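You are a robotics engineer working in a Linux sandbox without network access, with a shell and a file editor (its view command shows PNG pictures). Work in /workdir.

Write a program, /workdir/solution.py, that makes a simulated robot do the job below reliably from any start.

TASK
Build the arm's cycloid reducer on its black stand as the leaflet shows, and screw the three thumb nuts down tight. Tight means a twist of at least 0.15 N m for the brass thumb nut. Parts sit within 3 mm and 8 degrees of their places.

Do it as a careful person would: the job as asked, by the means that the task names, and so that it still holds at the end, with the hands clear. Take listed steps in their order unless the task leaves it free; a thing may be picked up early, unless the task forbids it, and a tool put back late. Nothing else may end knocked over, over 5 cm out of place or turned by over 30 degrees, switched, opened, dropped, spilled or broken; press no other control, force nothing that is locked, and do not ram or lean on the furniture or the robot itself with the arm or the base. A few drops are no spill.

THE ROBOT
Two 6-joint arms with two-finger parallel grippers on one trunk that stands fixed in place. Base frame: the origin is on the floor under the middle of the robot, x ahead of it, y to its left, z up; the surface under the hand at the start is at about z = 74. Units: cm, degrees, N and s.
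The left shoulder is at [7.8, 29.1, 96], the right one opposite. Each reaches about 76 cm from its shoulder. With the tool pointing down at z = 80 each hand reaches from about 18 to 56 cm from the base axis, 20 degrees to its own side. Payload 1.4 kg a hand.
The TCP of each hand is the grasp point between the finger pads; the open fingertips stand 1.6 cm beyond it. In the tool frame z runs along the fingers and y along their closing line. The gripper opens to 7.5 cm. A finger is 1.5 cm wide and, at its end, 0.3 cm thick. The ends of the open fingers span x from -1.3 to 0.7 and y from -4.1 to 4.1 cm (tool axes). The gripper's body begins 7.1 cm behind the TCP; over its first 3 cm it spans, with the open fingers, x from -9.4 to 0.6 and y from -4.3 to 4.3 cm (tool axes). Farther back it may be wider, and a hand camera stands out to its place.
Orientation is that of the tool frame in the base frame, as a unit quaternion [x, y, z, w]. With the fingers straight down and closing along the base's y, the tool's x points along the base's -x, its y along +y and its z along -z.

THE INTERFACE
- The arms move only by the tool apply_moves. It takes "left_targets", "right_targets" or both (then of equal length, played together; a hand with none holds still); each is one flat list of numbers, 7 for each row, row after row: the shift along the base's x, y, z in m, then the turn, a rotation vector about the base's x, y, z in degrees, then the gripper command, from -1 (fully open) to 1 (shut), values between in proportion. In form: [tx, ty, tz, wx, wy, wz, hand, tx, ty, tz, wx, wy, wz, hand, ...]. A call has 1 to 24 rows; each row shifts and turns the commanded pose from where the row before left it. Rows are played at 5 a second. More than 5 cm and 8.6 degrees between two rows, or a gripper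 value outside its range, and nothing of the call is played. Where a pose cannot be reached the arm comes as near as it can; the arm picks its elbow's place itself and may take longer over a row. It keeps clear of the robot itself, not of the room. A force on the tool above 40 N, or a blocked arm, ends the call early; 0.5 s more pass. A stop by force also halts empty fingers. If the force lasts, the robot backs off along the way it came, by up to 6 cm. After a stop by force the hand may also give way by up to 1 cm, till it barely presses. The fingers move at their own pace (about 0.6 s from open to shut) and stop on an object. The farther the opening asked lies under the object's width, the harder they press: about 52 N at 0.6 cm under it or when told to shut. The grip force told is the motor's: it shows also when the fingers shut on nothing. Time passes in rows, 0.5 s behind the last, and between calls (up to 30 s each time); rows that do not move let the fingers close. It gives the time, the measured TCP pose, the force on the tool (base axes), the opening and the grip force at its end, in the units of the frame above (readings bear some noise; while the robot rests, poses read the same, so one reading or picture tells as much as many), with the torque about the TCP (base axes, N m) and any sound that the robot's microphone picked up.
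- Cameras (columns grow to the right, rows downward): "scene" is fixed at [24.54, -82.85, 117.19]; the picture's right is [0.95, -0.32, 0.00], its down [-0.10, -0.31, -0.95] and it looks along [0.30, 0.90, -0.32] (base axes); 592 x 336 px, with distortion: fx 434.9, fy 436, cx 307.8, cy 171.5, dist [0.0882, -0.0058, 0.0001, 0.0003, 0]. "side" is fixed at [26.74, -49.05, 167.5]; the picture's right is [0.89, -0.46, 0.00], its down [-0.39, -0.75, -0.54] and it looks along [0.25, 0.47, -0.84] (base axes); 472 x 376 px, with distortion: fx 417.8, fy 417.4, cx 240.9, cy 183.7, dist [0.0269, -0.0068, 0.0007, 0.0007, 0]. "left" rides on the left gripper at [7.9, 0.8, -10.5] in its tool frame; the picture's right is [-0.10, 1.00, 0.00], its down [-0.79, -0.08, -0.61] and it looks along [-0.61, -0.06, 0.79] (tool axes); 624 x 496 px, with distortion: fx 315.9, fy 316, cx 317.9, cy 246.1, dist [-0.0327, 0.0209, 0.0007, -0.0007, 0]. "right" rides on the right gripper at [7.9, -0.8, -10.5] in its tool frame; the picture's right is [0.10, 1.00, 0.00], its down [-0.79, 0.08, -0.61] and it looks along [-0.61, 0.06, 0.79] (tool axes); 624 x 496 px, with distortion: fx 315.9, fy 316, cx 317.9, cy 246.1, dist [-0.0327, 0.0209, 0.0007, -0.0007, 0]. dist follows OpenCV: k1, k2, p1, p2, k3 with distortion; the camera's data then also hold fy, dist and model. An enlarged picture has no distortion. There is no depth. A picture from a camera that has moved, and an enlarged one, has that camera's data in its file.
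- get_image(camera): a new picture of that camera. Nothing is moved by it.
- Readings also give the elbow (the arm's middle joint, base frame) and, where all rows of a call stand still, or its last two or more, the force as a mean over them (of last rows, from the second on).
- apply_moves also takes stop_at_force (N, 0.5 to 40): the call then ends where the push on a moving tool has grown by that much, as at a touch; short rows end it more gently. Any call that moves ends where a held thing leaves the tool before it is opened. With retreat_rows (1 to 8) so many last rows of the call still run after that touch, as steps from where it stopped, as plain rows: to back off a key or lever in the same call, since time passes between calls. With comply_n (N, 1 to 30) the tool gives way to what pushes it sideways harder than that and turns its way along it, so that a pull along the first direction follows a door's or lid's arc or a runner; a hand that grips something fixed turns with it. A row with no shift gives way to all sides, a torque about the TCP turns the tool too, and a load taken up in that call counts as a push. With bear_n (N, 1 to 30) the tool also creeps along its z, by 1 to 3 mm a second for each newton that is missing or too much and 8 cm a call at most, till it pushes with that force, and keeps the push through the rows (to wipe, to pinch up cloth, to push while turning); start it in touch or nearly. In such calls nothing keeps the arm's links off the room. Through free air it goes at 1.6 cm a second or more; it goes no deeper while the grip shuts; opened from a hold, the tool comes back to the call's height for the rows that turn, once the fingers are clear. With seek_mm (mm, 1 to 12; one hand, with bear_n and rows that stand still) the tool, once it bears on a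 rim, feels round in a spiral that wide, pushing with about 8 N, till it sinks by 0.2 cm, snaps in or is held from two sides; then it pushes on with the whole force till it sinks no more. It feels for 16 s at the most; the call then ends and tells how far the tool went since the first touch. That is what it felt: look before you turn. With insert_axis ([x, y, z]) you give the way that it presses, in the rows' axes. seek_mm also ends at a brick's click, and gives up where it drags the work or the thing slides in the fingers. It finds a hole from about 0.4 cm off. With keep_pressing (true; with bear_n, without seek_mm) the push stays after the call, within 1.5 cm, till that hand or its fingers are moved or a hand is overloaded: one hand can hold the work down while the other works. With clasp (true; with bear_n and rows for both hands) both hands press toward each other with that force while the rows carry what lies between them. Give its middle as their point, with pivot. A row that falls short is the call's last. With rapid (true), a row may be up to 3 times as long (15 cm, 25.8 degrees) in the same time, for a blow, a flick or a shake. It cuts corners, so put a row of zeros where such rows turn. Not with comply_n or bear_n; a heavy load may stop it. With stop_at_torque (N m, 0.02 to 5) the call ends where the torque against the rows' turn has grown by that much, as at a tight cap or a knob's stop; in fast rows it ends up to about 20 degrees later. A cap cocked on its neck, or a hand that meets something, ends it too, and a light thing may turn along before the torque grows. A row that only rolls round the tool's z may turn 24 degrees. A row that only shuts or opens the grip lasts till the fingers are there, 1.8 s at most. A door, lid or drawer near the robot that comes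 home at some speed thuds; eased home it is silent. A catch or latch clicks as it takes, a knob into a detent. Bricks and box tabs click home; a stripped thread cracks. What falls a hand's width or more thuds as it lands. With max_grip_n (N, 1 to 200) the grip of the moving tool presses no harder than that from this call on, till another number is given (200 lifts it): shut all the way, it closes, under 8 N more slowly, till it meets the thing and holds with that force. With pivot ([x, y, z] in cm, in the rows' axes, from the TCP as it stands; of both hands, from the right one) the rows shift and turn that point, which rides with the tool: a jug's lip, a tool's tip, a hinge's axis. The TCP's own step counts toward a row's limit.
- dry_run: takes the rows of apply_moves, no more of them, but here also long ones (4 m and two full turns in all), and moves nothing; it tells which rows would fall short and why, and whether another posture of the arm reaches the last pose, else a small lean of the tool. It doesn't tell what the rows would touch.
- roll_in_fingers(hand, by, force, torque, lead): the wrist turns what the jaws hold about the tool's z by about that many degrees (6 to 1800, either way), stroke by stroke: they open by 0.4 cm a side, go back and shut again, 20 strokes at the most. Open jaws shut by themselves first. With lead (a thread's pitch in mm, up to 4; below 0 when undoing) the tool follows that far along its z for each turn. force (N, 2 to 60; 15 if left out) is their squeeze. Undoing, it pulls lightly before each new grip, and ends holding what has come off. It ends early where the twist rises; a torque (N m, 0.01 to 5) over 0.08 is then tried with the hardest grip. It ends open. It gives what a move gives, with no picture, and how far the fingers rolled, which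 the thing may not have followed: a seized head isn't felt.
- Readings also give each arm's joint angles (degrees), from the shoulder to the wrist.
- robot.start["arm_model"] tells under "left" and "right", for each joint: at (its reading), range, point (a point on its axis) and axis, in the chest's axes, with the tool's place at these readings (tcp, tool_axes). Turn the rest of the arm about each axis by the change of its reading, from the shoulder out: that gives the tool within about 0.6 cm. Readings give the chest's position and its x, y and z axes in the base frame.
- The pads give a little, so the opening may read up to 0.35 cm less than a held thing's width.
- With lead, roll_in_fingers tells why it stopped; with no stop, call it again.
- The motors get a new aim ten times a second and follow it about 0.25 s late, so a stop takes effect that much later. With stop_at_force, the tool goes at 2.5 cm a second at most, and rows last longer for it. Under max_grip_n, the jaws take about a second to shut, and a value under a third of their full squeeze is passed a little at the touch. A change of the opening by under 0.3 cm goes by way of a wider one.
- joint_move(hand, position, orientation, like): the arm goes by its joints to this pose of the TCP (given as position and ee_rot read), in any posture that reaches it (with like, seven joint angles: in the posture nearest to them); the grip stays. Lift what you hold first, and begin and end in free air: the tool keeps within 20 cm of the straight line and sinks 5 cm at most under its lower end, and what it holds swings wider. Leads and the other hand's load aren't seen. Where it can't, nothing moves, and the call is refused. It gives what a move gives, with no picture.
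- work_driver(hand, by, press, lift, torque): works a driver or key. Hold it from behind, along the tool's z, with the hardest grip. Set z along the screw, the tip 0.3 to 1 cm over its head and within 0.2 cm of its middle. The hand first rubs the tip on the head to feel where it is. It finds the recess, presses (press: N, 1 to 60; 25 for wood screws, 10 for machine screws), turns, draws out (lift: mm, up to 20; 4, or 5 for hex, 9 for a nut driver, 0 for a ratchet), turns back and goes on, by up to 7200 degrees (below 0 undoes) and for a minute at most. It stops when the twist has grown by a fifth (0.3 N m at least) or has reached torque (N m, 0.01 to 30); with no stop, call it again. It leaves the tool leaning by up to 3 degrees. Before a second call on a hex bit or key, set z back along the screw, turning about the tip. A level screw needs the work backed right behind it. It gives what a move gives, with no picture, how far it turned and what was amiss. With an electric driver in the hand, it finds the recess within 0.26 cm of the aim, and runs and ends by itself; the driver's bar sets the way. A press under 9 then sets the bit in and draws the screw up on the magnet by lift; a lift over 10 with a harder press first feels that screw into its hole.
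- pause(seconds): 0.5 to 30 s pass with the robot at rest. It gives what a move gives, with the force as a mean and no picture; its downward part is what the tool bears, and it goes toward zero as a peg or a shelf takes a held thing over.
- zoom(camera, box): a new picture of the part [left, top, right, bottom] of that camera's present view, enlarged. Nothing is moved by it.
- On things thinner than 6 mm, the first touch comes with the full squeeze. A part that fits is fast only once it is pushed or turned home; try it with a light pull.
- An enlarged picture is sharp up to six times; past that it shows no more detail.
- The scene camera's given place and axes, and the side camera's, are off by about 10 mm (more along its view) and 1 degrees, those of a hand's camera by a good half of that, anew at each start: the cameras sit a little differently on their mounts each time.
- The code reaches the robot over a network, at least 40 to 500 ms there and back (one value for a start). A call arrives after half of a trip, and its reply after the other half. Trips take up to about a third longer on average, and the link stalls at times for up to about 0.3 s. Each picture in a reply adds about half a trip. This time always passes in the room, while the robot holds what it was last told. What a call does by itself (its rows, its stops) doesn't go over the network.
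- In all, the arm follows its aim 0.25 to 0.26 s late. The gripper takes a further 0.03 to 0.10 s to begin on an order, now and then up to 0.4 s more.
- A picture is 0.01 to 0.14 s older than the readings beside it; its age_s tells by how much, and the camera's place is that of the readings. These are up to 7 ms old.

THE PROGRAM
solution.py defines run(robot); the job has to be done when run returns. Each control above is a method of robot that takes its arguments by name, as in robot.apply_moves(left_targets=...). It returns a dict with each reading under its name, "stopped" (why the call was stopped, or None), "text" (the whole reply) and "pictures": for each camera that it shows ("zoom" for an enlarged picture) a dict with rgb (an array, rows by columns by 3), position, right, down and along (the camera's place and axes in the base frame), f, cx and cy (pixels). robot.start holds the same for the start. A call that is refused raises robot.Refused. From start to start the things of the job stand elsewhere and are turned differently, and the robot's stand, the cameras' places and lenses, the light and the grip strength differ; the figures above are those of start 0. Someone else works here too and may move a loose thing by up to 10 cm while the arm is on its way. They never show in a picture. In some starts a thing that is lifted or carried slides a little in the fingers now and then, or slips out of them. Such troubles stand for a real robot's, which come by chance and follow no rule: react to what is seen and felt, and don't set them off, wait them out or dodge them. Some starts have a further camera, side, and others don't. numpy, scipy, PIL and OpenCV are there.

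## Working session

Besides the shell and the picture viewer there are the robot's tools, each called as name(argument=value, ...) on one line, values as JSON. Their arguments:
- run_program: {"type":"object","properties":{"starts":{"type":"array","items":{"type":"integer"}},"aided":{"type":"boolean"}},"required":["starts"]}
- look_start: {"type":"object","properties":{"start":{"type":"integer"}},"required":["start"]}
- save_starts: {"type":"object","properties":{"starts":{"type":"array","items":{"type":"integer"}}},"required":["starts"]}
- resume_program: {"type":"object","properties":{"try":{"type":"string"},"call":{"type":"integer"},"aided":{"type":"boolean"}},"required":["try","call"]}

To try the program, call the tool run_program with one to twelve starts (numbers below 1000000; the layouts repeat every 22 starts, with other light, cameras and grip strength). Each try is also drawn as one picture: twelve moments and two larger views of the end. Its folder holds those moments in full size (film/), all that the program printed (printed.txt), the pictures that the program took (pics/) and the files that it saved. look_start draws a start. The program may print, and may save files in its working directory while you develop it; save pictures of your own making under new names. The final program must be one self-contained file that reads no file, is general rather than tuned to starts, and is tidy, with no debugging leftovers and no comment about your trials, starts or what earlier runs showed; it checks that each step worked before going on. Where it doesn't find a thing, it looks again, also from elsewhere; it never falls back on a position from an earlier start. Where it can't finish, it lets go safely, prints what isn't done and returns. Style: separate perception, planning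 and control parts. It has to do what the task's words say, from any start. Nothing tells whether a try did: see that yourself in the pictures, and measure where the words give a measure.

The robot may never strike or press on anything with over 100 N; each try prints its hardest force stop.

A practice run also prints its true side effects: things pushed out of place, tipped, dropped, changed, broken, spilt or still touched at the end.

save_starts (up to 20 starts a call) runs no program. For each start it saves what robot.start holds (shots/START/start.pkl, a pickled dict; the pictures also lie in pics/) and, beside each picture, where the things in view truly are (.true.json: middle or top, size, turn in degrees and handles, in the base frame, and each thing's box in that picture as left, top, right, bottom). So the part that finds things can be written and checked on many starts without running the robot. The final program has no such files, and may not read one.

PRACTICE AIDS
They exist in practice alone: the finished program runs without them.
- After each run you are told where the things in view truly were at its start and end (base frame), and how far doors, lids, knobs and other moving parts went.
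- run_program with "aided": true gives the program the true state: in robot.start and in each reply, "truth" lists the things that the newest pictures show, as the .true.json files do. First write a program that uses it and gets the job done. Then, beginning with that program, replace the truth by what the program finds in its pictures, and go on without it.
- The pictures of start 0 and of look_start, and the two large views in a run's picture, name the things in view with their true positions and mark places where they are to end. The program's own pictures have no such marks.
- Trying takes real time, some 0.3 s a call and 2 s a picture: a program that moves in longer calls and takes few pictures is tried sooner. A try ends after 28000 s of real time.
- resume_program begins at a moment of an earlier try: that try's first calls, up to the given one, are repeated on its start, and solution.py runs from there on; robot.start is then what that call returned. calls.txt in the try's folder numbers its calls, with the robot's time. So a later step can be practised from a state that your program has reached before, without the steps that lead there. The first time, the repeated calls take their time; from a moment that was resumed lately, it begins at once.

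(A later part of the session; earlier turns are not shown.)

```bash
cd /workdir && cat src/36_detect.py
```

```text
class Part:
    """One part, with its pose in the base frame as it was last seen."""

    def __init__(self, kind, frame, support=0.0):
        self.kind, self.frame, self.support = kind, frame, support

    @property
    def centre(self):
        return carry(self.frame, EZ * self.kind.height / 2)

    @property
    def lying(self):
        return abs(self.frame[2, 2]) < 0.5

    @property
    def foot(self):
        """The point under its centre at the height of its lowest point."""
        cosine = min(abs(self.frame[2, 2]), 1)
        aslant = self.kind.radius * np.sqrt(1 - cosine ** 2) if cosine < 0.995 else 0
        return self.centre - EZ * (cosine * self.kind.height / 2 + aslant)

    @property
    def yaw(self):
        return heading(self.frame[:, 2 if self.lying else 0])

    def settle(self, eye, level):
        """Moves it along the line of sight till it rests on that level."""
        sight = self.centre - eye
        self.frame = shifted(self.frame, sight * (level - self.foot[2]) / sight[2])


class Chart:
    """A level grid of square cells; its pictures have x along the columns and y along the rows."""

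    def __init__(self, low, high, cell):
        self.low, self.cell = np.array(low[:2], float), cell
        self.places = np.stack(np.meshgrid(*(np.arange(a, b, cell) for a, b in zip(self.low, high))), -1)

    def cells(self, points):
        cells = np.round((np.asarray(points)[..., :2] - self.low) / self.cell).astype(int)
        return tuple(cells[..., axis].clip(0, self.places.shape[1 - axis] - 1) for axis in (1, 0))

    def points(self, height):
        return np.dstack([self.places, np.full(self.places.shape[:2], height)])

    def pixels(self, view, height):
        return view.project(self.points(height)).astype(np.float32)

    def annulus(self, inner, outer):
        reach = int(outer / self.cell) + 1
        radii = np.hypot(*np.mgrid[-reach:reach + 1, -reach:reach + 1]) * self.cell
        return ((radii >= inner) & (radii <= outer)).astype(np.uint8)

    def share(self, mask, inner, outer):
        """For each cell, the share of a ring around it that the mask fills."""
        kernel = self.annulus(inner, outer).astype(np.float32)
        return cv2.filter2D(mask.astype(np.float32), -1, kernel / kernel.sum(), borderType=cv2.BORDER_CONSTANT)


def tones_of(colours):
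    """Redness, blueness and lightness on a logarithmic scale."""
    red, green, blue = np.log(cv2.GaussianBlur(colours, (0, 0), 0.7) + 8).transpose(2, 0, 1)
    return np.dstack([red - green, blue - green, green])


def table_tone(tones):
    """The table is the greenest large surface."""
    red, blue, _ = tones.reshape(-1, 3).T
    greenness = -red - blue - 2 * np.maximum(red - blue, 0)
    low, high = np.percentile(greenness, [75, 92])
    return np.median(tones.reshape(-1, 3)[(greenness >= low) & (greenness <= high)], 0)


def colour_masks(colours, valid, usual=None):
    """Sorts pixels by their tone next to the table's; its usual tone stands in where too little of it shows."""
    tones = tones_of(colours)
    table = table_tone(tones[valid] if valid.any() else tones)
    if usual is not None and table[0] > usual[0] + 0.05:
        table = usual
    red, blue, light = (tones - table).transpose(2, 0, 1)
    neutral = (red > 0.075) & (red - blue < 0.32) & (blue < 0.2)
    masks = {"table": (red < 0.075) & (red > -0.2) & (np.abs(blue) < 0.09) & (light > -0.9),
             "warm": red - blue > 0.32, "blue": blue > 0.12,
             "white": neutral & (light > -0.15), "dark": (red > 0.04) & (red - blue < 0.32) & (light < -0.15)}
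    return {name: mask & valid for name, mask in masks.items()}


def peaks(score, floor, apart, most):
    """Rows and columns of the highest peaks of a score."""
    score, found = score.astype(np.float32), []
    while len(found) < most and score.max() > floor:
        row, column = np.unravel_index(score.argmax(), score.shape)
        found.append((row, column))
        cv2.circle(score, (int(column), int(row)), int(apart), 0, -1)
    return found


def dark_squares(view, others):
    """Scores and places of what may be the stand: dark patches of its size with the table around them."""
    chart, level = Chart((5, -80), (90, 80), 0.5), TABLE + PLATE_HEIGHT
    masks = colour_masks(view.colours(chart.pixels(view, level)), view.sees(chart.points(level), others))
    score = chart.share(masks["dark"], 0, 8.5) * np.sqrt(chart.share(masks["table"], 12, 16).clip(0))
    score -= chart.share(masks["dark"], 11.5, 14) + (length(chart.places) > 72)
    return [(score[cell], np.r_[chart.places[cell], level]) for cell in peaks(score, 0.15, 24, 2)]


def recognise_stand(view, shape, place, others):
    """The stand's pose in a view that has it near the given place, however it is turned."""
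    sight = unit(place - view.eye)
    frames = [guess for yaw in np.arange(0, 90, 3) * DEG for nod in np.array([-4, 0, 4]) * DEG
              for guess in at_depths(view, pose(turn(unit(np.cross(sight, EZ)) * nod) @ turn(EZ * yaw), place),
                                     (-3, -1.5, 0, 1.5, 3))]
    spread = leeway(1.5, 0.1, 0.1)
    square = locate(view, shape, frames, 130, spread, others, shrink=3, keep=5).frame
    fits = [refine(view, shape, square @ upright((0, 0, 0), yaw), spread, others) for yaw in np.arange(4) * np.pi / 2]
    note("stand", [f.support for f in fits])  #dev
    return max(fits, key=lambda fit: fit.support)


def sight_stand(view, shape, stand, others):
    """Fits the stand, with what is on it, near where it is expected."""
    scale = view.focus / length(stand[:3, 3] - view.eye)
    for slack in (0.5, 1.5):
        fit = locate(view, shape, at_depths(view, stand, np.arange(-slack, slack + 0.1, 0.25)), 1.2 * slack * scale,
                     leeway(slack, 0.3 * DEG, 0.3 * DEG), others, shrink=3)
        if fit.support > 0.35:
            break
    return fit


def fit_part(view, kind, frame, slack, others=(), tilt=1 * DEG, depth=None):
    """Fits a part that lies within slack of the pose, however it is turned about its axis."""
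    distance = length(frame[:3, 3] - view.eye)
    scale = view.focus / distance
    shrink = int(np.clip(round(scale / 35), 1, 3))
    depth = slack if depth is None else depth
    steps = int(depth * scale * min(kind.radius, 3) / distance / shrink + 0.5)
    offsets = np.linspace(-depth, depth, 2 * steps + 1) if steps else [0]
    yaws = np.arange(-4, 5) * 2 * np.pi / 9 / kind.fold if kind.fold and not kind.marks else [0]
    frames = [guess for yaw in yaws for guess in at_depths(view, frame @ upright((0, 0, 0), yaw), offsets)]
    spread = leeway(max(depth, 0.2), tilt, 5 * DEG if kind.fold else 0)
    fit = locate(view, kind.core, frames, slack * scale, spread, others, shrink, keep=3)
    if kind.marks and fit.support > 0.25:
        turned = [refine(view, kind.shape, guess, spread, others)
                  for guess in best_turns(view, kind.marks, fit.frame, 2 * np.pi / kind.fold, others)]
        fit.frame = max(turned, key=lambda other: other.support).frame
    return fit


def fit_held(view, part, fingers):
    """Fits a part between the fingers, where it may have slid or tipped."""
    fit = fit_part(view, part.kind, part.frame, 0.6, [fingers], tilt=0.1 * DEG)
    centre, axis = upright(part.centre), fingers[1][:3, 1]
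    for angle in np.array([0] if fit.support > 0.5 else [0, -15, 15]) * DEG:
        tipped = centre @ pose(turn(axis * angle)) @ inverse(centre) @ part.frame
        other = fit_part(view, part.kind, tipped, 0.9, [fingers], tilt=5 * DEG)
        fit = other if other.support > fit.support + 0.04 else fit
    return fit


class Patch:
    """What a view shows of a level surface, rectified."""

    def __init__(self, view, centre, others, tone, reach=20):
        self.view, self.level, self.others = view, centre[2], others
        self.chart = Chart(centre - reach, centre + reach, 0.07)
        pixels = self.chart.pixels(view, self.level)
        self.valid = view.shows(pixels)
        colours = view.colours(pixels)
        self.masks = colour_masks(colours, self.valid, tone)
        self.grain = edge_directions(colours) * self.valid[..., None]

    def circles(self, radius):
        """For each cell, how well edges form a circle around it."""
        reach = int(radius / self.chart.cell) + 2
        y, x = np.mgrid[-reach:reach + 1, -reach:reach + 1].astype(np.float32)
        ring = np.clip(1 - np.abs(np.hypot(x, y) - radius / self.chart.cell), 0, 1)
        ring /= ring.sum() * np.maximum(x * x + y * y, 1)
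        return sum(cv2.filter2D(self.grain[..., index], -1, ring * pattern)
                   for index, pattern in enumerate((x * x - y * y, 2 * x * y)))

    def standing(self, kind):
        """Poses at which a part of this kind may stand."""
        eye = self.view.eye
        growth = (eye[2] - self.level) / (eye[2] - self.level - kind.height)
        inner, outer = np.array(kind.face) * growth
        rims = {CAM: [outer], DISC: [inner]}.get(kind, [inner, outer])
        colour = self.chart.share(self.masks[kind.colour], inner, outer)
        score = np.mean([self.circles(rim) for rim in rims], 0) * np.clip(colour / 0.6, 0, 1)
        return [upright(np.r_[eye[:2] + (self.chart.places[cell] - eye[:2]) / growth, self.level])
                for cell in peaks(score, 0.15, outer / self.chart.cell, kind.count + 3)]

    def blobs(self, colour):
        """Middle and heading of each blob of that colour that is as large as a small part."""
        mask = cv2.morphologyEx(self.masks[colour].astype(np.uint8), cv2.MORPH_CLOSE, self.chart.annulus(0, 0.3))
        for contour in cv2.findContours(mask, cv2.RETR_EXTERNAL, cv2.CHAIN_APPROX_SIMPLE)[0]:
            if 0.6 < cv2.contourArea(contour) * self.chart.cell ** 2 < 8:
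                middle = cv2.minAreaRect(contour)[0]
                yield np.r_[self.chart.low + np.array(middle) * self.chart.cell, self.level]

    def coloured(self, part):
        """The part, if its middle has its kind's colour."""
        around = part.centre + 0.25 * toward(np.arange(8) * np.pi / 4)
        cells = self.chart.cells(self.view.on_level(self.view.project(around), self.level))
        return [part] if self.masks[part.kind.colour][cells].mean() > 0.6 else []

    def parts(self):
        """The parts that stand or lie in view."""
        view, others, found = self.view, self.others, []
        for kind in KINDS:
            for frame in self.standing(kind):
                fit = fit_part(view, kind, frame, 0.25, others, depth=0.3)
                found.append(Part(kind, fit.frame, fit.support))
        found = distinct(part for part in found if part.support > 0.4)
        for kind in (ROLLER, SPACER):
            for middle in self.blobs(kind.colour):
                centre = view.on_level(view.project(middle), self.level + kind.radius)
                if all(length(part.centre - centre) > part.kind.radius + 0.4 or part.support < 0.55 for part in found):
                    fit = fit_lying(view, kind, centre, 0.5, others)
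                    found += self.coloured(Part(kind, fit.frame, fit.support))
        return distinct(part for part in found if part.support > 0.45 and top_shown(view, part, others))


def fit_lying(view, kind, centre, slack, others=(), headings=np.arange(0, 180, 7.5) * DEG):
    """Fits a part that lies on its side."""
    frames = [upright(centre, yaw) @ pose(turn(EY * np.pi / 2), -EX * kind.height / 2) for yaw in headings]
    scale = view.focus / length(centre - view.eye)
    shrink = int(np.clip(round(scale / 35), 1, 3))
    guesses = [guess for frame in frames for guess in at_depths(view, frame, np.linspace(-0.7, 0.7, 3) * slack)]
    return locate(view, kind.core, guesses, slack * scale, leeway(slack, (6 * DEG, DEG), 0), others, shrink, keep=3)


def top_shown(view, part, others):
    rim = part.kind.face[1] * toward(np.arange(8) * np.pi / 4) + EZ * part.kind.height
    return view.sees(carry(part.frame, rim), others).all()


def distinct(parts):
    """Of parts that would take the same room, keeps the best supported."""
    kept = []
    for part in sorted(parts, key=lambda part: -part.support - 0.08 * min(part.kind.radius, 2.6)):
        if all(length((part.centre - other.centre)[:2]) > 0.8 * (part.kind.width + other.kind.width) / 2
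               for other in kept):
            kept.append(part)
    return kept


class Scene:
    """All that is known of the table: the stand, the parts on and around it, and the ground between them."""

    def __init__(self):
        self.stand = None
        self.eccentric = self.disc_yaw = None
        self.fitted, self.loose, self.doubtful = [], [], []
        self.shunned = []  # orientations of the hand in which the present step has failed
        self.chart = Chart((-20, -100), (110, 100), 0.4)
        self.seen, self.searched, self.bare, self.covered = np.zeros((4,) + self.chart.places.shape[:2], bool)
        self.map_ground()

    def assembly(self, without=None):
        """The stand's shape with the parts that are on it; their poses are in the stand's frame."""
        shape = stand_shape()
        for part in self.fitted:
            if part is not without:
                shape.add(part.kind.shape, part.frame)
        return shape

    def set_gear(self, cam_yaw, disc_yaw=None):
        """Notes how the cam and the disc are turned; left to itself, the disc meshes with the pins."""
        self.eccentric = ECCENTRICITY * toward(cam_yaw)
        self.disc_yaw = np.pi - cam_yaw / DISC.fold if disc_yaw is None else disc_yaw
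        for part in self.fitted:
            if part.kind in GEAR:
                part.frame = upright(self.eccentric, self.disc_yaw if part.kind is DISC else cam_yaw)

    def seat(self, part):
        self.fitted.append(part)
        self.set_gear(heading(self.eccentric), self.disc_yaw)

    def spare(self, kind):
        return [part for part in self.loose if part.kind is kind]

    def missing(self, kind):
        return kind.count - sum(part.kind is kind for part in self.fitted + self.loose)

    def forget(self, place, radius):
        """Has the table round a place searched anew."""
        self.searched &= length(self.chart.places - place[:2]) > radius

    def over_stand(self, part):
        return np.abs(carry(inverse(self.stand), part.foot)[:2]).max() < 8.2

    def fixtures(self):
        return [(self.assembly(), self.stand), (Shape().block(box_corners(*BEAM)), np.eye(4))]

    def around(self, part):
        """The things that may hide a loose part."""
        return self.fixtures() + [(other.kind.shape, other.frame) for other in self.loose
                                  if other is not part and length(other.foot - part.foot) < 12]

    def take_in(self, patch, parts):
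        """Notes the parts in a patch of the table, and where something else covers it."""
        explained = np.zeros(patch.valid.shape, np.uint8)
        outlines = [carry(self.stand, box_corners((-9.5, -9.5, -PLATE_HEIGHT), (9.5, 9.5, 1)))]
        for part in self.loose + parts:
            rim = (part.kind.radius + 0.5) * toward(np.arange(12) * np.pi / 6)
            outlines.append(carry(part.frame, np.vstack([rim, rim + EZ * part.kind.height])))
        for points in outlines:
            shadow = patch.view.on_level(patch.view.project(points), TABLE)[:, :2]
            if patch.view.sees(points, ()).any():
                cells = ((shadow - patch.chart.low) / patch.chart.cell).clip(-3000, 3000)
                cv2.fillConvexPoly(explained, cv2.convexHull(cells.astype(np.int32)), 1)
        cells = patch.chart.cells(self.chart.places)
        shown = length(patch.chart.places[cells] - self.chart.places) < 0.1
        shown &= patch.view.sees(self.chart.points(TABLE), patch.others)
        self.seen |= shown
        self.searched |= self.chart.share(shown & patch.view.sees(self.chart.points(TABLE + 2.5), ()), 0, 1.6) > 0.97
        bare = shown & (patch.chart.share(patch.masks["table"], 0, 0.3)[cells] > 0.8)
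        self.bare |= bare
        self.covered |= shown & ~patch.masks["table"][cells] & (explained[cells] == 0)
        self.map_ground()
        empty = self.chart.share(bare, 0, 2) > 0.98
        tray = self.chart.share(self.ground > TABLE, 1.5, 3) > 0.3
        for part in parts:
            part.settle(patch.view.eye, TABLE + TRAY_HEIGHT * tray[self.chart.cells(part.foot)])
        parts = distinct(parts + [part for part in self.loose + self.doubtful if not empty[self.chart.cells(part.foot)]])
        self.doubtful = [part for part in parts if self.beyond[self.chart.cells(part.foot)]]
        self.loose = [part for part in parts if part not in self.doubtful]

    def map_ground(self):
        """Sets the ground's height. An island in the bare table is flat like a tray; what lies beyond may be tall."""
        def opened(mask, radius):
            return cv2.morphologyEx(mask.astype(np.uint8), cv2.MORPH_OPEN, self.chart.annulus(0, radius))

        distances = length(self.chart.places) - (50 if self.stand is None else length(self.stand[:2, 3]))
        unknown = ~self.seen & (distances > 15)
        _, labels = cv2.connectedComponents(opened((self.seen & ~self.bare & (distances > 0)) | unknown, 5.5))
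        self.beyond = (self.chart.share(labels == labels[-1, -1], 0, 2) > 0.01) & ~self.bare
        covered = opened((self.covered & ~self.bare) | unknown, 0.9)
        depth = cv2.distanceTransform(self.beyond.astype(np.uint8), cv2.DIST_L2, 3) * self.chart.cell
        self.ground = TABLE + np.where(self.beyond & ((covered > 0) | (depth > 5)),
                                       np.minimum(6 + 2 * depth, 28), covered * TRAY_HEIGHT)
```

```bash
cd /workdir && cat src/40_plan.py src/50_arm.py
```

```text
# ======================================================================================
# Planning
# ======================================================================================

TILTS = np.arange(-32, 69, 2) * DEG
YAWS = np.arange(42) * 2 * np.pi / 42 - np.pi / 2
HAND_AXES = np.array([[hand_axes(yaw, tilt) for yaw in YAWS] for tilt in TILTS])
PINCH = np.array([0, 0, 1.0])
WIDEST = 7.5


class Seat:
    """A place on the stand for a part of one kind; heights are those of the part's underside.

    entry: the height at which the part meets what it has to slip over. release: the height at which
    the fingers let go. slack: how far off its place it may be as it enters.
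    """

    def __init__(self, kind, place, yaw, entry, slack, release=None):
        self.kind, self.frame, self.entry, self.slack = kind, upright(place, yaw), entry, slack
        self.height = self.frame[2, 3]
        self.release = self.height if release is None else release

    def at(self, height):
        return shifted(self.frame, EZ * (height - self.height))


def open_seats(scene):
    """The seats that are still empty, in the leaflet's order.

    The rollers begin where the disc stands off the pins, so that each one turns it only a little.
    """
    eccentric, disc_yaw = scene.eccentric, scene.disc_yaw
    seats = [Seat(CAM, eccentric, heading(eccentric), SPIGOT_TOP, 0.1),
             Seat(SMALL_BEARING, eccentric, 0, CAM.height, 0.07),
             Seat(DISC, eccentric, disc_yaw, SMALL_BEARING.height, 0.09, release=0.4),
             *(Seat(ROLLER, pin, 0, PIN_TOP, 0.11, release=0.5) for pin in sorted(PINS, key=eccentric.dot)),
             Seat(FLANGE, 0.265 * EZ, disc_yaw, 1.565, 0.11),
             Seat(LARGE_BEARING, 1.4 * EZ, 0, 4.565, 0.12, release=1.6),
             *(Seat(SPACER, stud, 0, STUD_TOP, 0.11) for stud in STUDS),
             Seat(COVER, SPACER.height * EZ, 0, STUD_TOP, 0.11),
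             *(Seat(NUT, stud + THREAD_START * EZ, 0, STUD_TOP, 0.09) for stud in STUDS)]
    return [seat for seat in seats
            if not any(part.kind is seat.kind and length(part.foot - seat.frame[:3, 3]) < 1 for part in scene.fitted)]


class Obstacles:
    """What the hand has to keep off: upright boxes with rounded corners, on a map of the ground's height."""

    def __init__(self, scene, without=None):
        self.chart, self.ground, self.shunned = scene.chart, scene.ground, scene.shunned
        boxes = [(*BEAM.mean(0)[:2], 0, *(BEAM[1] - BEAM[0])[:2] / 2 - 0.5, 0.5, BEAM[1, 2])]
        boxes += [(6, y, 0, 0, 0, 6, 100) for y in (30, -30)]
        shape = Shape()
        if scene.stand is not None:
            shape.add(scene.assembly(without), scene.stand, edges=False)
            boxes += [(*scene.stand[:2, 3], heading(scene.stand[:, 0]), half, half, 0.5, top)
                      for half, top in ((7.4, TABLE + PLATE_HEIGHT), (8.6, TABLE + 1))]
        for part in scene.loose:
            if part is not without and part.lying:
                boxes.append((*part.foot[:2], part.yaw, part.kind.height / 2 - 0.3, part.kind.radius - 0.3, 0.3,
                              part.foot[2] + 2 * part.kind.radius))
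            elif part is not without:
                shape.add(part.kind.shape, upright(part.foot, part.yaw), edges=False)
        columns = np.unique(shape.tubes[:, [0, 1, 3, 5]], axis=0)
        self.boxes = np.array(boxes + [(x, y, 0, 0, 0, radius, top) for x, y, radius, top in columns])

    def _near(self, points, reach):
        """For each box, the points within reach of it, how far beside it they are and how far above."""
        low, high = points.min(0) - reach, points.max(0) + reach
        for x, y, yaw, half_x, half_y, radius, top in self.boxes:
            size = np.hypot(half_x, half_y) + radius
            if top > low[2] and low[0] - size < x < high[0] + size and low[1] - size < y < high[1] + size:
                index = np.nonzero(points[:, 2] < top + reach)[0]
                local = np.abs((points[index, :2] - (x, y)) @ turn(EZ * yaw)[:2, :2]) - (half_x, half_y)
                yield index, length(np.maximum(local, 0)) - radius, points[index, 2] - top

    def clearance(self, points, ground=True):
        flat = points.reshape(-1, 3)
        free = flat[:, 2] - ground * self.ground[self.chart.cells(flat)]
        for index, beside, above in self._near(flat, 2):
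            free[index] = np.minimum(free[index], np.maximum(beside, above))
        return free.reshape(points.shape[:-1])

    def lift(self, points, margin):
        """How far each point has to rise to pass over everything by the margin."""
        flat = points.reshape(-1, 3)
        free = flat[:, 2] - self.ground[self.chart.cells(flat)]
        for index, beside, above in self._near(flat, margin):
            free[index] = np.minimum(free[index], np.where(beside < margin, above, np.inf))
        return np.maximum(margin - free, 0).reshape(points.shape[:-1])


def poses_of(axes, places):
    tools = np.zeros(axes.shape[:-2] + (4, 4))
    tools[..., :3, :3], tools[..., :3, 3], tools[..., 3, 3] = axes, places, 1
    return tools


def swept(tools, points):
    """Points of the tool's frame at each of several poses."""
    return points @ np.swapaxes(tools[..., :3, :3], -1, -2) + tools[..., None, :3, 3]


def grasps(part):
    """The tool poses, by tilt and yaw, that pinch a part where it is.

    A hand that lies flat to reach far takes the part higher up and nearer, to keep its camera off the table.
    """
    kind, axes = part.kind, turn(EZ * part.yaw) @ HAND_AXES
    flat = ((TILTS - 48 * DEG) / (10 * DEG)).clip(0, 1)
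    heights = kind.grip_height + flat * min(kind.height - kind.grip_height - 0.7, 1)
    setbacks = flat * min(0.1 * kind.width, 0.4)
    if part.lying:
        heights, setbacks = np.full(len(TILTS), 0.2), 0.25 * kind.height * np.sign(TILTS)
    lowest_tip = (axes[..., 2, :] @ (FINGERTIP - PINCH).T).min(-1, keepdims=True)
    pinch = part.foot + EZ * (heights[:, None, None] - lowest_tip) - setbacks[:, None, None] * toward(part.yaw + YAWS)
    return poses_of(axes, pinch - axes @ PINCH)


def opening_for(kind):
    return min(kind.width + 1.6, WIDEST)


def posture_costs(model, tools, obstacles, gap, watched=PINCH):
    """How awkward each tool pose is, with the camera watching a point of the tool's frame."""
    joints = model.rough_joints(tools)
    room = model.kinematics.room(joints)
    costs, usable = np.full(room.shape, np.inf), room > 3 * DEG
    if usable.any():
        points, berths = hand_points(gap, model.mount)
        shortfall = (berths - obstacles.clearance(swept(tools[usable], points))).max(-1)
        sight_line = np.linspace(watched, model.mount[:3, 3], 24)[2:]
        blocked = obstacles.clearance(swept(tools[usable], sight_line)).min(-1) < 0.3
        cramped = (1 - room[usable] / (20 * DEG)).clip(0)
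        stretched = (-joints[usable][:, 2] / (30 * DEG) - 1).clip(0)
        twisted = length(joints[usable][:, 4:] / (60 * DEG, 80 * DEG))
        costs[usable] = 40 * shortfall.clip(0) + 2 * blocked + 3 * cramped ** 2 + 3 * stretched ** 2 + twisted ** 2
    for axes in obstacles.shunned:
        costs += 1.5 * np.exp(-((tools[..., :3, :3] - axes) ** 2).sum((-1, -2)) / (25 * DEG) ** 2)
    return costs


def grasp_costs(model, part, obstacles, gap):
    tools = grasps(part)
    costs = posture_costs(model, tools, obstacles, gap) + ((TILTS[:, None] - 14 * DEG) / (35 * DEG)) ** 2
    costs[model.room(upright(5 * EZ) @ tools) < 3 * DEG] = np.inf
    if part.lying:
        askew = np.abs(wrap(YAWS, np.pi))
        costs += np.where(askew < 25 * DEG, (askew / (8 * DEG)) ** 2, np.inf)
    elif part.kind is DISC:
        costs[:, np.arange(len(YAWS)) % 3 > 0] = np.inf
    return costs


def seat_costs(model, scene, seat, obstacles):
    part = Part(seat.kind, scene.stand @ seat.at(seat.release))
    steep = ((TILTS[:, None] - 26 * DEG).clip(0) / (9 * DEG)) ** 2 + ((TILTS[:, None] - 4 * DEG).clip(None, 0) / (9 * DEG)) ** 2
    return grasp_costs(model, part, obstacles, seat.kind.width + 0.7) + steep


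def carry_costs(first, last, fold):
    """Costs of taking a part with one grasp and leaving it with another, by its turn, the tilt and the first yaw."""
    count = len(YAWS)
    period = count // (fold or count)
    last = np.tile(last.reshape(len(last), -1, period).min(1), count // period)
    return np.array([first + np.roll(last, -turns, 1) for turns in range(period)])


class Carry:
    """One carry of a part: to its seat, or to a pose of the tool over a spot where it is set down."""

    def __init__(self, cost, part, hand=None, grasp=None, spot=None):
        self.cost, self.part, self.hand, self.grasp, self.spot = cost, part, hand, grasp, spot


def free_spots(scene, obstacles, kind, bases, count=3):
    """Bare places on the table, handy to arms that stand at the given bases."""
    places = scene.chart.places
    level = np.dstack([places, np.full(places.shape[:2], TABLE + 0.5)])
    free = scene.bare.copy()
    free[free] = obstacles.clearance(level[free]) > 0.2
    room = cv2.distanceTransform(free.astype(np.uint8), cv2.DIST_L2, 5) * scene.chart.cell - kind.radius
    score = 100 + 2 * np.minimum(room, 4.5) - sum(((length(places - base[:2]) - 42) / 7) ** 2 for base in bases)
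    return [np.r_[places[cell], TABLE] for cell in peaks(score * (room > 1.5), 1, 4 / scene.chart.cell, count)]


def plan_carry(models, scene, parts, seat):
    """The best next carry that brings one of the parts to the seat or closer to it."""
    everything = Obstacles(scene)
    placing = {hand: seat_costs(model, scene, seat, everything) for hand, model in models.items()}
    options, picking = [Carry(np.inf, parts[0])], {}
    for part, (hand, model) in itertools.product(parts, models.items()):
        picking[part, hand] = grasp_costs(model, part, Obstacles(scene, part), opening_for(part.kind))
        if not part.lying:
            costs = carry_costs(picking[part, hand], placing[hand], part.kind.fold)[0]
            options.append(Carry(costs.min(), part, hand, grasps(part)[np.unravel_index(costs.argmin(), costs.shape)]))
    detour = 3.0
    part = min(picking, key=lambda key: picking[key].min() + 5 * key[0].lying)[0]
    least = min(picking[part, hand].min() for hand in models) + min(costs.min() for costs in placing.values())
    if min(option.cost for option in options) > least + detour:
        for hands in itertools.product(models, repeat=2):
            if picking[part, hands[0]].min() + placing[hands[1]].min() + detour < min(o.cost for o in options):
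                options += relays(models, scene, part, hands, picking[part, hands[0]] + detour, placing[hands[1]])
    note("plan", seat.kind.name, [(o.hand, o.cost, o.spot is not None) for o in sorted(options, key=lambda o: o.cost)[:3]], [(h, c.min()) for h, c in placing.items()])  #dev
    return min(options, key=lambda option: option.cost)


def relays(models, scene, part, hands, picking, placing):
    """Carries by the first hand to spots from which the second can take the part to its seat.

    A part that lies on its side is stood up on the way by tilting the hand.
    """
    kind, obstacles = part.kind, Obstacles(scene, part)
    for spot in free_spots(scene, obstacles, kind, [models[hand].kinematics.base for hand in hands]):
        standing = Part(kind, upright(spot))
        tools = grasps(standing)
        leaving, taking = (posture_costs(models[hand], tools, obstacles, opening_for(kind)) for hand in hands)
        onward = carry_costs(placing, taking, kind.fold).min((1, 2), keepdims=True)
        for tipping in (-43, -40, 40, 43) if part.lying else (0,):
            tilts = np.arange(len(TILTS)) + tipping
            tipped = np.where(((tilts >= 0) & (tilts < len(TILTS)))[:, None], np.roll(leaving, -tipping, 0), np.inf)
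            costs = carry_costs(picking, tipped, kind.fold) + onward - 0.5 * (abs(tipping) > 40)
            if np.isfinite(costs.min()):
                turns, tilt, yaw = np.unravel_index(costs.argmin(), costs.shape)
                yaws = (yaw + np.arange(turns, len(YAWS), len(costs))) % len(YAWS)
                axes = tools[tilt + tipping, yaws[tipped[tilt, yaws].argmin()], :3, :3]
                yield Carry(costs.min(), part, hands[0], grasps(part)[tilt, yaw], pose(axes, spot))


def resting_spot(model, scene, tool, load):
    """Where and how the hand can set down what it holds without tilting it."""
    obstacles, options = Obstacles(scene), []
    for spot in free_spots(scene, obstacles, load.kind, [model.kinematics.base]):
        tools = np.array([upright(spot, yaw) for yaw in YAWS]) @ shifted(tool, -Part(load.kind, tool @ load.frame).foot)
        costs = posture_costs(model, tools, obstacles, opening_for(load.kind))
        options.append((costs.min(), pose(tools[costs.argmin(), :3, :3], spot)))
    if not options:
        raise Setback("there is no free place on the table")
    return min(options, key=lambda option: option[0])[1]


def within_reach(model, tool):
    """The pose, drawn in by a little where the elbow would have to be all but straight."""
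    inward = unit((model.kinematics.base - tool[:3, 3]) * (1, 1, 0))
    for _ in range(16):
        if not model.rough_joints(tool)[2] > -63 * DEG:
            tool = shifted(tool, 0.05 * inward)
    return tool


def best_turn(model, scene, seat, held):
    """Of the turns about its axis that leave a held part fit for its seat, the one that suits the arm."""
    count = seat.kind.fold or 60
    turns = np.array([upright((0, 0, 0), yaw) for yaw in np.arange(count) * 2 * np.pi / count])
    costs = sum(posture_costs(model, scene.stand @ seat.at(height) @ turns @ inverse(held), Obstacles(scene),
                              seat.kind.width + 0.7) for height in (seat.release, seat.entry + 1.8))
    note("best turn", costs.min() / 2)  #dev
    return turns[costs.argmin()] if np.isfinite(costs.min()) else None


def plan_stroke(models, scene, nut):
    """The hand and the run of tool poses, about the origin, that best turn a nut clockwise on its stud."""
    seated, options = Part(NUT, scene.stand @ upright(np.r_[nut.foot[:2], THREAD_END])), []
    for hand, model in models.items():
        costs = grasp_costs(model, seated, Obstacles(scene, nut), opening_for(NUT))
        gains = np.where(costs < 6, 4.5 - costs, -1000)
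        totals = np.cumsum([np.roll(gains, step, 1) for step in range(24)], 0)
        steps, tilt, first = np.unravel_index(totals.argmax(), totals.shape)
        options.append((totals.max(), hand, upright(-seated.foot) @ grasps(seated)[tilt, first - np.arange(steps + 1)]))
        note("stroke", hand, totals.max(), steps, TILTS[tilt] / DEG)  #dev
    return max(options, key=lambda option: option[0])[1:]


def viewpoint(model, obstacles, target, distance, tilt=5 * DEG, swing=0.0, roll=0.0):
    """Cost and tool pose of a view of the target over the fingers, as near to the wish as the arm allows."""
    ray = unit(np.array([0, (105 - LENS[1][1]) / LENS[0], 1]))
    watched = carry(model.mount, distance * ray)
    tilts, swings = np.arange(-20, 56, 5) * DEG, np.arange(-60, 61, 15) * DEG
    bearing = heading(target - model.kinematics.base)
    axes = np.array([[hand_axes(bearing + s, t, roll) for s in swings] for t in tilts])
    tools = poses_of(axes, target - axes @ watched)
    costs = posture_costs(model, tools, obstacles, WIDEST, watched)
    costs += ((tilts[:, None] - tilt) / (12 * DEG)) ** 2 + ((swings - swing) / (25 * DEG)) ** 2
    costs += 3 * obstacles.lift(swept(tools, hand_points(WIDEST, model.mount)[0]), 2).max(-1)
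    return costs.min(), tools[np.unravel_index(costs.argmin(), costs.shape)]


def route(model, obstacles, start, goal, points):
    """Legs of joint angles (up, across, down) that take points of the tool's frame over all obstacles."""
    path = np.linspace(start, goal, int(np.abs(goal - start).max() / (3 * DEG)) + 2)
    tools = np.array([model.tool(joints) for joints in path])
    lifts = obstacles.lift(swept(tools, points), 1.8).max(1).clip(0, 20)
    lifts = np.minimum(np.maximum.accumulate(np.r_[lifts[1:], 0].clip(lifts)),
                       np.maximum.accumulate(np.r_[0, lifts[:-1]].clip(lifts)[::-1])[::-1])
    raised = np.array([model.joints(shifted(tool, EZ * lift)) for tool, lift in zip(tools, lifts)])
    if model.kinematics.room(raised).min() < DEG:
        offsets = tools[:, :3, 3] - model.kinematics.base
        span = np.hypot(length(offsets[:, :2]) - 2, offsets[:, 2])
        angles = np.arcsin(((offsets[:, 2] + 1.3 * lifts) / span).clip(-1, 1)) - np.arcsin(offsets[:, 2] / span)
        raised = path - np.outer(angles, np.eye(6)[1])
    return [raised[:1]] * int(lifts[0] > 0.3) + [raised[1:]] + [path[-1:]] * int(lifts[-1] > 0)


def paced(kinematics, waypoints, pace):
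    """Joint angles row by row along the waypoints, starting and ending gently."""
    tools = [kinematics.forward(joints) for joints in waypoints]
    steps = np.array([difference(*pair) for pair in zip(tools, tools[1:])])
    rows = np.max([length(steps[:, :3]) / 4, length(steps[:, 3:]) / (6.5 * DEG),
                   np.abs(np.diff(waypoints, axis=0)).max(1) / (10 * DEG)], 0) / pace + 1e-6
    count = int(np.ceil(rows.sum() + 1.2))
    speeds = np.minimum(0.4 * np.minimum(np.arange(count) + 1, count - np.arange(count)) ** 2, 1)
    progress = np.cumsum(speeds) / speeds.sum() * rows.sum()
    return np.array([np.interp(progress, np.r_[0, np.cumsum(rows)], column) for column in np.transpose(waypoints)]).T


# ======================================================================================
# Control
# ======================================================================================

class Arm:
    """Moves one arm. Its joints are soft and stick, so each command leads the joint by its friction."""

    FRICTION = DEG * np.array([0.28, 0.85, 0.6, 0.53, 0.44, 0.38])
    STIFFNESS = 100 * np.array([80, 80, 80, 20, 10, 10])
    WRIST = np.array([0, 0, 0, 1, 1, 1])

    def __init__(self, robot, hand):
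        self.robot, self.hand = robot, hand
        self.model = ArmModel(hand)
        self.kinematics = self.model.kinematics
        self.hold_at(self._read(robot.start))
        self.opening = WIDEST
        self.drift = DEG * np.array([0, 0, 0, 0.15, 0, 0])
        self.load = None
        self.told_mounts = []

    @property
    def tool(self):
        return self.model.tool(self.joints)

    @property
    def held(self):
        """The pose of the part in the fingers."""
        return self.tool @ self.load.frame

    @property
    def holding(self):
        return self.gap > self.opening + 0.25

    @property
    def fingers(self):
        return finger_shape(max(self.gap, self.load.kind.width) if self.load else self.gap), self.tool

    def _read(self, reply):
        told = pose(Rotation.from_quat(reply[self.hand + "_ee_rot"]).as_matrix(), reply[self.hand + "_position"])
        self._match(self.kinematics.from_reading(reply[self.hand + "_joint angles"]), told, 0.0005)
        self.gap = reply[self.hand + "_finger_gap"]
        self.force = np.array(reply.get(self.hand + "_mean force", reply[self.hand + "_force"]))
        self.torque = np.array(reply[self.hand + "_ft_torque"])
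        return told

    def _match(self, joints, told, doubt):
        """Sharpens coarse joint angles by the tool's pose as the robot tells it."""
        tool = self.kinematics.forward(joints)
        weights = np.repeat([200, 1000], 3)
        miss = weights * np.r_[told[:3, 3] - tool[:3, 3], turn_vector(told @ inverse(tool))]
        jacobian = weights[:, None] * self.kinematics.jacobian(joints, tool[:3, 3])
        self.joints = joints + np.linalg.solve(jacobian.T @ jacobian + np.eye(6) / doubt ** 2, jacobian.T @ miss)

    def _rows(self, commands, openings):
        """The robot's rows for a list of joint commands, rounded as it rounds them."""
        rows = []
        for joints, opening in zip(commands, openings):
            goal = self.kinematics.forward(np.clip(joints, *self.kinematics.limits.T))
            shift, spin = goal[:3, 3] - self.aim[:3, 3], turn_vector(goal @ inverse(self.aim)) / DEG
            count = int(max(length(shift) / 4.95, length(spin) / 8.5)) + 1
            shift, spin = (shift / count).round(2), (spin / count).round(2)
            self.aim = pose(turn(spin * count * DEG) @ self.aim[:3, :3], self.aim[:3, 3] + shift * count)
            rows += [[*shift / 100, *spin, np.clip(1 - 2 * opening / WIDEST, -1, 1)]] * count
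        return np.array(rows)

    def play(self, commands, openings=None, **options):
        openings = np.broadcast_to(self.opening if openings is None else openings, len(commands))
        if not np.isfinite(commands).all():
            raise Setback("a pose is out of reach")
        rows = self._rows(commands, openings)
        for chunk in np.array_split(rows, -(-len(rows) // 24)):
            reply = self.robot.apply_moves(**{self.hand + "_targets": chunk.ravel().tolist()}, **options)
            self.opening = (1 - chunk[-1, 6]) * WIDEST / 2
            told = self._read(reply)
            if any("reach" in key for key in reply): note("REACH", reply["text"])  #dev
            if reply["stopped"]:
                note("STOPPED", reply["stopped"])  #dev
                self.hold_at(told)
                raise Setback(reply["stopped"])

    def hold_at(self, told):
        """Commands a pose outright, since a stop leaves it unknown how far the rows got."""
        self.aim = told
        try:
            self._read(self.robot.joint_move(hand=self.hand, position=told[:3, 3].tolist(),
                                             orientation=Rotation.from_matrix(told[:3, :3]).as_quat().tolist()))
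        except self.robot.Refused:
            note("REFUSED joint_move")  #dev
            pass

    def led(self, path):
        """The commands under which the joints follow a path in spite of their friction."""
        lead, commands = np.zeros(6), []
        for before, after in zip([self.joints, *path], path):
            lead = np.clip(lead + (after - before) / (0.06 * DEG), -1, 1)
            commands.append(after + lead * self.FRICTION)
        return np.array(commands)

    def glide(self, legs, opening=None, pace=1.0):
        """Follows legs of joint angles; the fingers take the new opening once they are on their way."""
        if not all(np.isfinite(leg).all() for leg in legs):
            raise Setback("a pose is out of reach")
        path, ends = [self.joints], []
        for leg in legs:
            path += list(paced(self.kinematics, np.vstack([path[-1], leg]), pace))
            ends.append(len(path) - 1)
        openings = np.full(len(path), self.opening if opening is None else opening)
        openings[:ends[0] + 1 if len(legs) > 1 else 0] = self.opening
        self.play(self.led(path[1:] + path[-1:]), openings)
        miss = path[-1] - self.joints  #dev
        note("  glide", self.hand, len(path), "miss", miss / DEG, self.tool[:3, 3] - self.model.tool(path[-1])[:3, 3], "F", self.force)  #dev

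    def move(self, tool, pace=0.5):
        """Goes straight to a pose nearby."""
        start = self.tool
        self.glide([np.array([self.model.joints(between(start, tool, share)) for share in (0.25, 0.5, 0.75, 1)])],
                   pace=pace)

    def reach(self, tool):
        """Goes straight to a pose nearby, and again while it is off; tells whether it got there."""
        for _ in range(3):
            miss = tool[:3, 3] - self.tool[:3, 3]
            if abs(miss[2] + 0.05) > 0.12 or length(miss) > 0.25:
                self.move(shifted(tool, 0.1 * EZ * (miss[2] < -1)))
        return length(tool[:3, 3] - self.tool[:3, 3]) < 0.5

    def sweep(self, tools):
        self.glide([np.array([self.model.joints(tool) for tool in tools])], pace=1.25)

    def travel(self, obstacles, tool, opening=None):
        """Goes over the obstacles to a pose in free air."""
        goal = self.model.joints(tool)
        if self.kinematics.room(goal) < 0:
            raise Setback("a pose is out of reach")
        points = np.vstack([hand_points(gap, self.model.mount)[0] for gap in (self.gap, opening or self.gap)])
        if self.load:
            points = np.vstack([points, carry(self.load.frame, self.load.kind.shape.points[::3])])
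        self.glide(route(self.model, obstacles, self.joints, goal, points), opening)

    def wiggle(self, point, shift, yaw):
        """Shifts and turns a point of the hand by a little with the wrist, which a fading shake frees of friction."""
        jacobian = self.model.jacobian(self.joints, point)[:, 3:]
        effect = np.vstack([self.landing(point) @ jacobian[:3], jacobian[5]])
        goal = self.joints + np.r_[0, 0, 0, np.linalg.solve(effect, [*shift, yaw])]
        shakes = np.r_[np.linspace(2, 0.8, 5) * (-1) ** np.arange(5), 0]
        change = goal - self.joints  #dev
        self.play(goal - self.drift + np.outer(shakes, self.WRIST * self.FRICTION))
        self.drift += 0.35 * self.WRIST * (self.joints - goal).clip(-0.3 * DEG, 0.3 * DEG)
        note("  wiggle", change[3:] / DEG, "miss", (goal - self.joints) / DEG, "drift", self.drift / DEG)  #dev

    def landing(self, point):
        """The matrix that takes a point's offset from a target to where it lands when the shoulder sinks."""
        way = self.model.jacobian(self.joints, point)[:3, 1]
        return np.c_[np.eye(2), -way[:2] / way[2]]

    def sink(self, point, depth):
        """Lowers a point of the hand with the shoulder alone, so that the other joints stay put."""
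        angle = -depth / self.model.jacobian(self.joints, point)[2, 1]
        angles = np.linspace(0.7 * self.FRICTION[1], 1.05 * self.FRICTION[1] + angle, 4)
        self.play(self.joints + np.outer(angles, np.eye(6)[1]))

    def strain(self, joints, point, force):
        """How far the commands must lie beyond the joints for a point of the hand to press down."""
        return -force * self.model.jacobian(joints, point)[2] / self.STIFFNESS

    def press(self, point, tool, force):
        """Goes straight to a pose below and, where the hand meets something, presses down with that force."""
        start = self.tool
        shares = np.r_[np.linspace(0, 1, int(length((tool - start)[:3, 3]) / 0.6) + 3)[1:], 1]
        path = np.array([self.model.joints(between(start, tool, share)) for share in shares])
        commands = self.led(path) + np.outer(shares ** 4, self.strain(self.joints, point, force))
        self.play(commands)
        note("  press", force, "miss", self.tool[:3, 3] - tool[:3, 3], "F", self.force, "lag", (commands[-1] - self.joints) / DEG)  #dev

    def jiggle(self, point, force, radius, twist=0.0):
        """Presses down while the wrist circles and twists, so that a part that has caught works itself in."""
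        phases = np.arange(14) * 2 * np.pi / 4.6
        swell = np.sin(np.linspace(0.2, np.pi, len(phases))) ** 0.7
        jacobian = self.model.jacobian(self.joints, point)
        effect = np.vstack([jacobian[:2, 3:], jacobian[5, 3:]])
        wishes = np.c_[radius * np.cos(phases), radius * np.sin(phases), twist * np.sin(phases / 2)]
        changes = np.c_[np.zeros((len(phases), 3)), np.linalg.solve(effect, wishes.T * swell).T]
        lead = np.clip(changes / (0.05 * DEG), -1, 1) + np.eye(6)[1]
        start = self.tool  #dev
        self.play(self.joints + changes + lead * self.FRICTION + self.strain(self.joints, point, force))
        note("  jiggle", force, "went", self.tool[:3, 3] - start[:3, 3], "F", self.force)  #dev

    def grip(self, opening, **options):
        self.play([self.joints] * 3, opening, **options)

    def picture(self, centre, zoom):
        """An enlarged part of the hand camera's view."""
        half = LENS[2] / (2 * np.clip(zoom, 1, 6))
        centre = np.clip(centre, half, LENS[2] - half)
        picture = self.robot.zoom(camera=self.hand, box=np.r_[centre - half, centre + half].tolist())["pictures"]["zoom"]
        axes = Rotation.from_matrix(np.c_[picture["right"], picture["down"], picture["along"]]).as_matrix()
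        told, nominal = pose(axes, picture["position"]), self.kinematics.mount
        self.told_mounts.append(difference(self.kinematics.forward(self.joints) @ nominal, told))
        self._match(self.joints, told @ inverse(nudged(nominal, np.median(self.told_mounts, 0))), 0.003)
        return picture

    def look(self, points, margin=0.0):
        """A view that holds the points and a margin round them."""
        local = carry(inverse(self.model.camera(self.joints)), np.atleast_2d(points))
        pixels = np.vstack([(local[:, :2] + side * margin) / local[:, 2:] for side in (-1, 1)]) * LENS[0] + LENS[1]
        low, high = pixels.min(0).clip(0, LENS[2]), pixels.max(0).clip(0, LENS[2])
        picture = self.picture((low + high) / 2, (LENS[2] / np.maximum(high - low, 1)).min())
        return View(picture, self.model.camera(self.joints))
```

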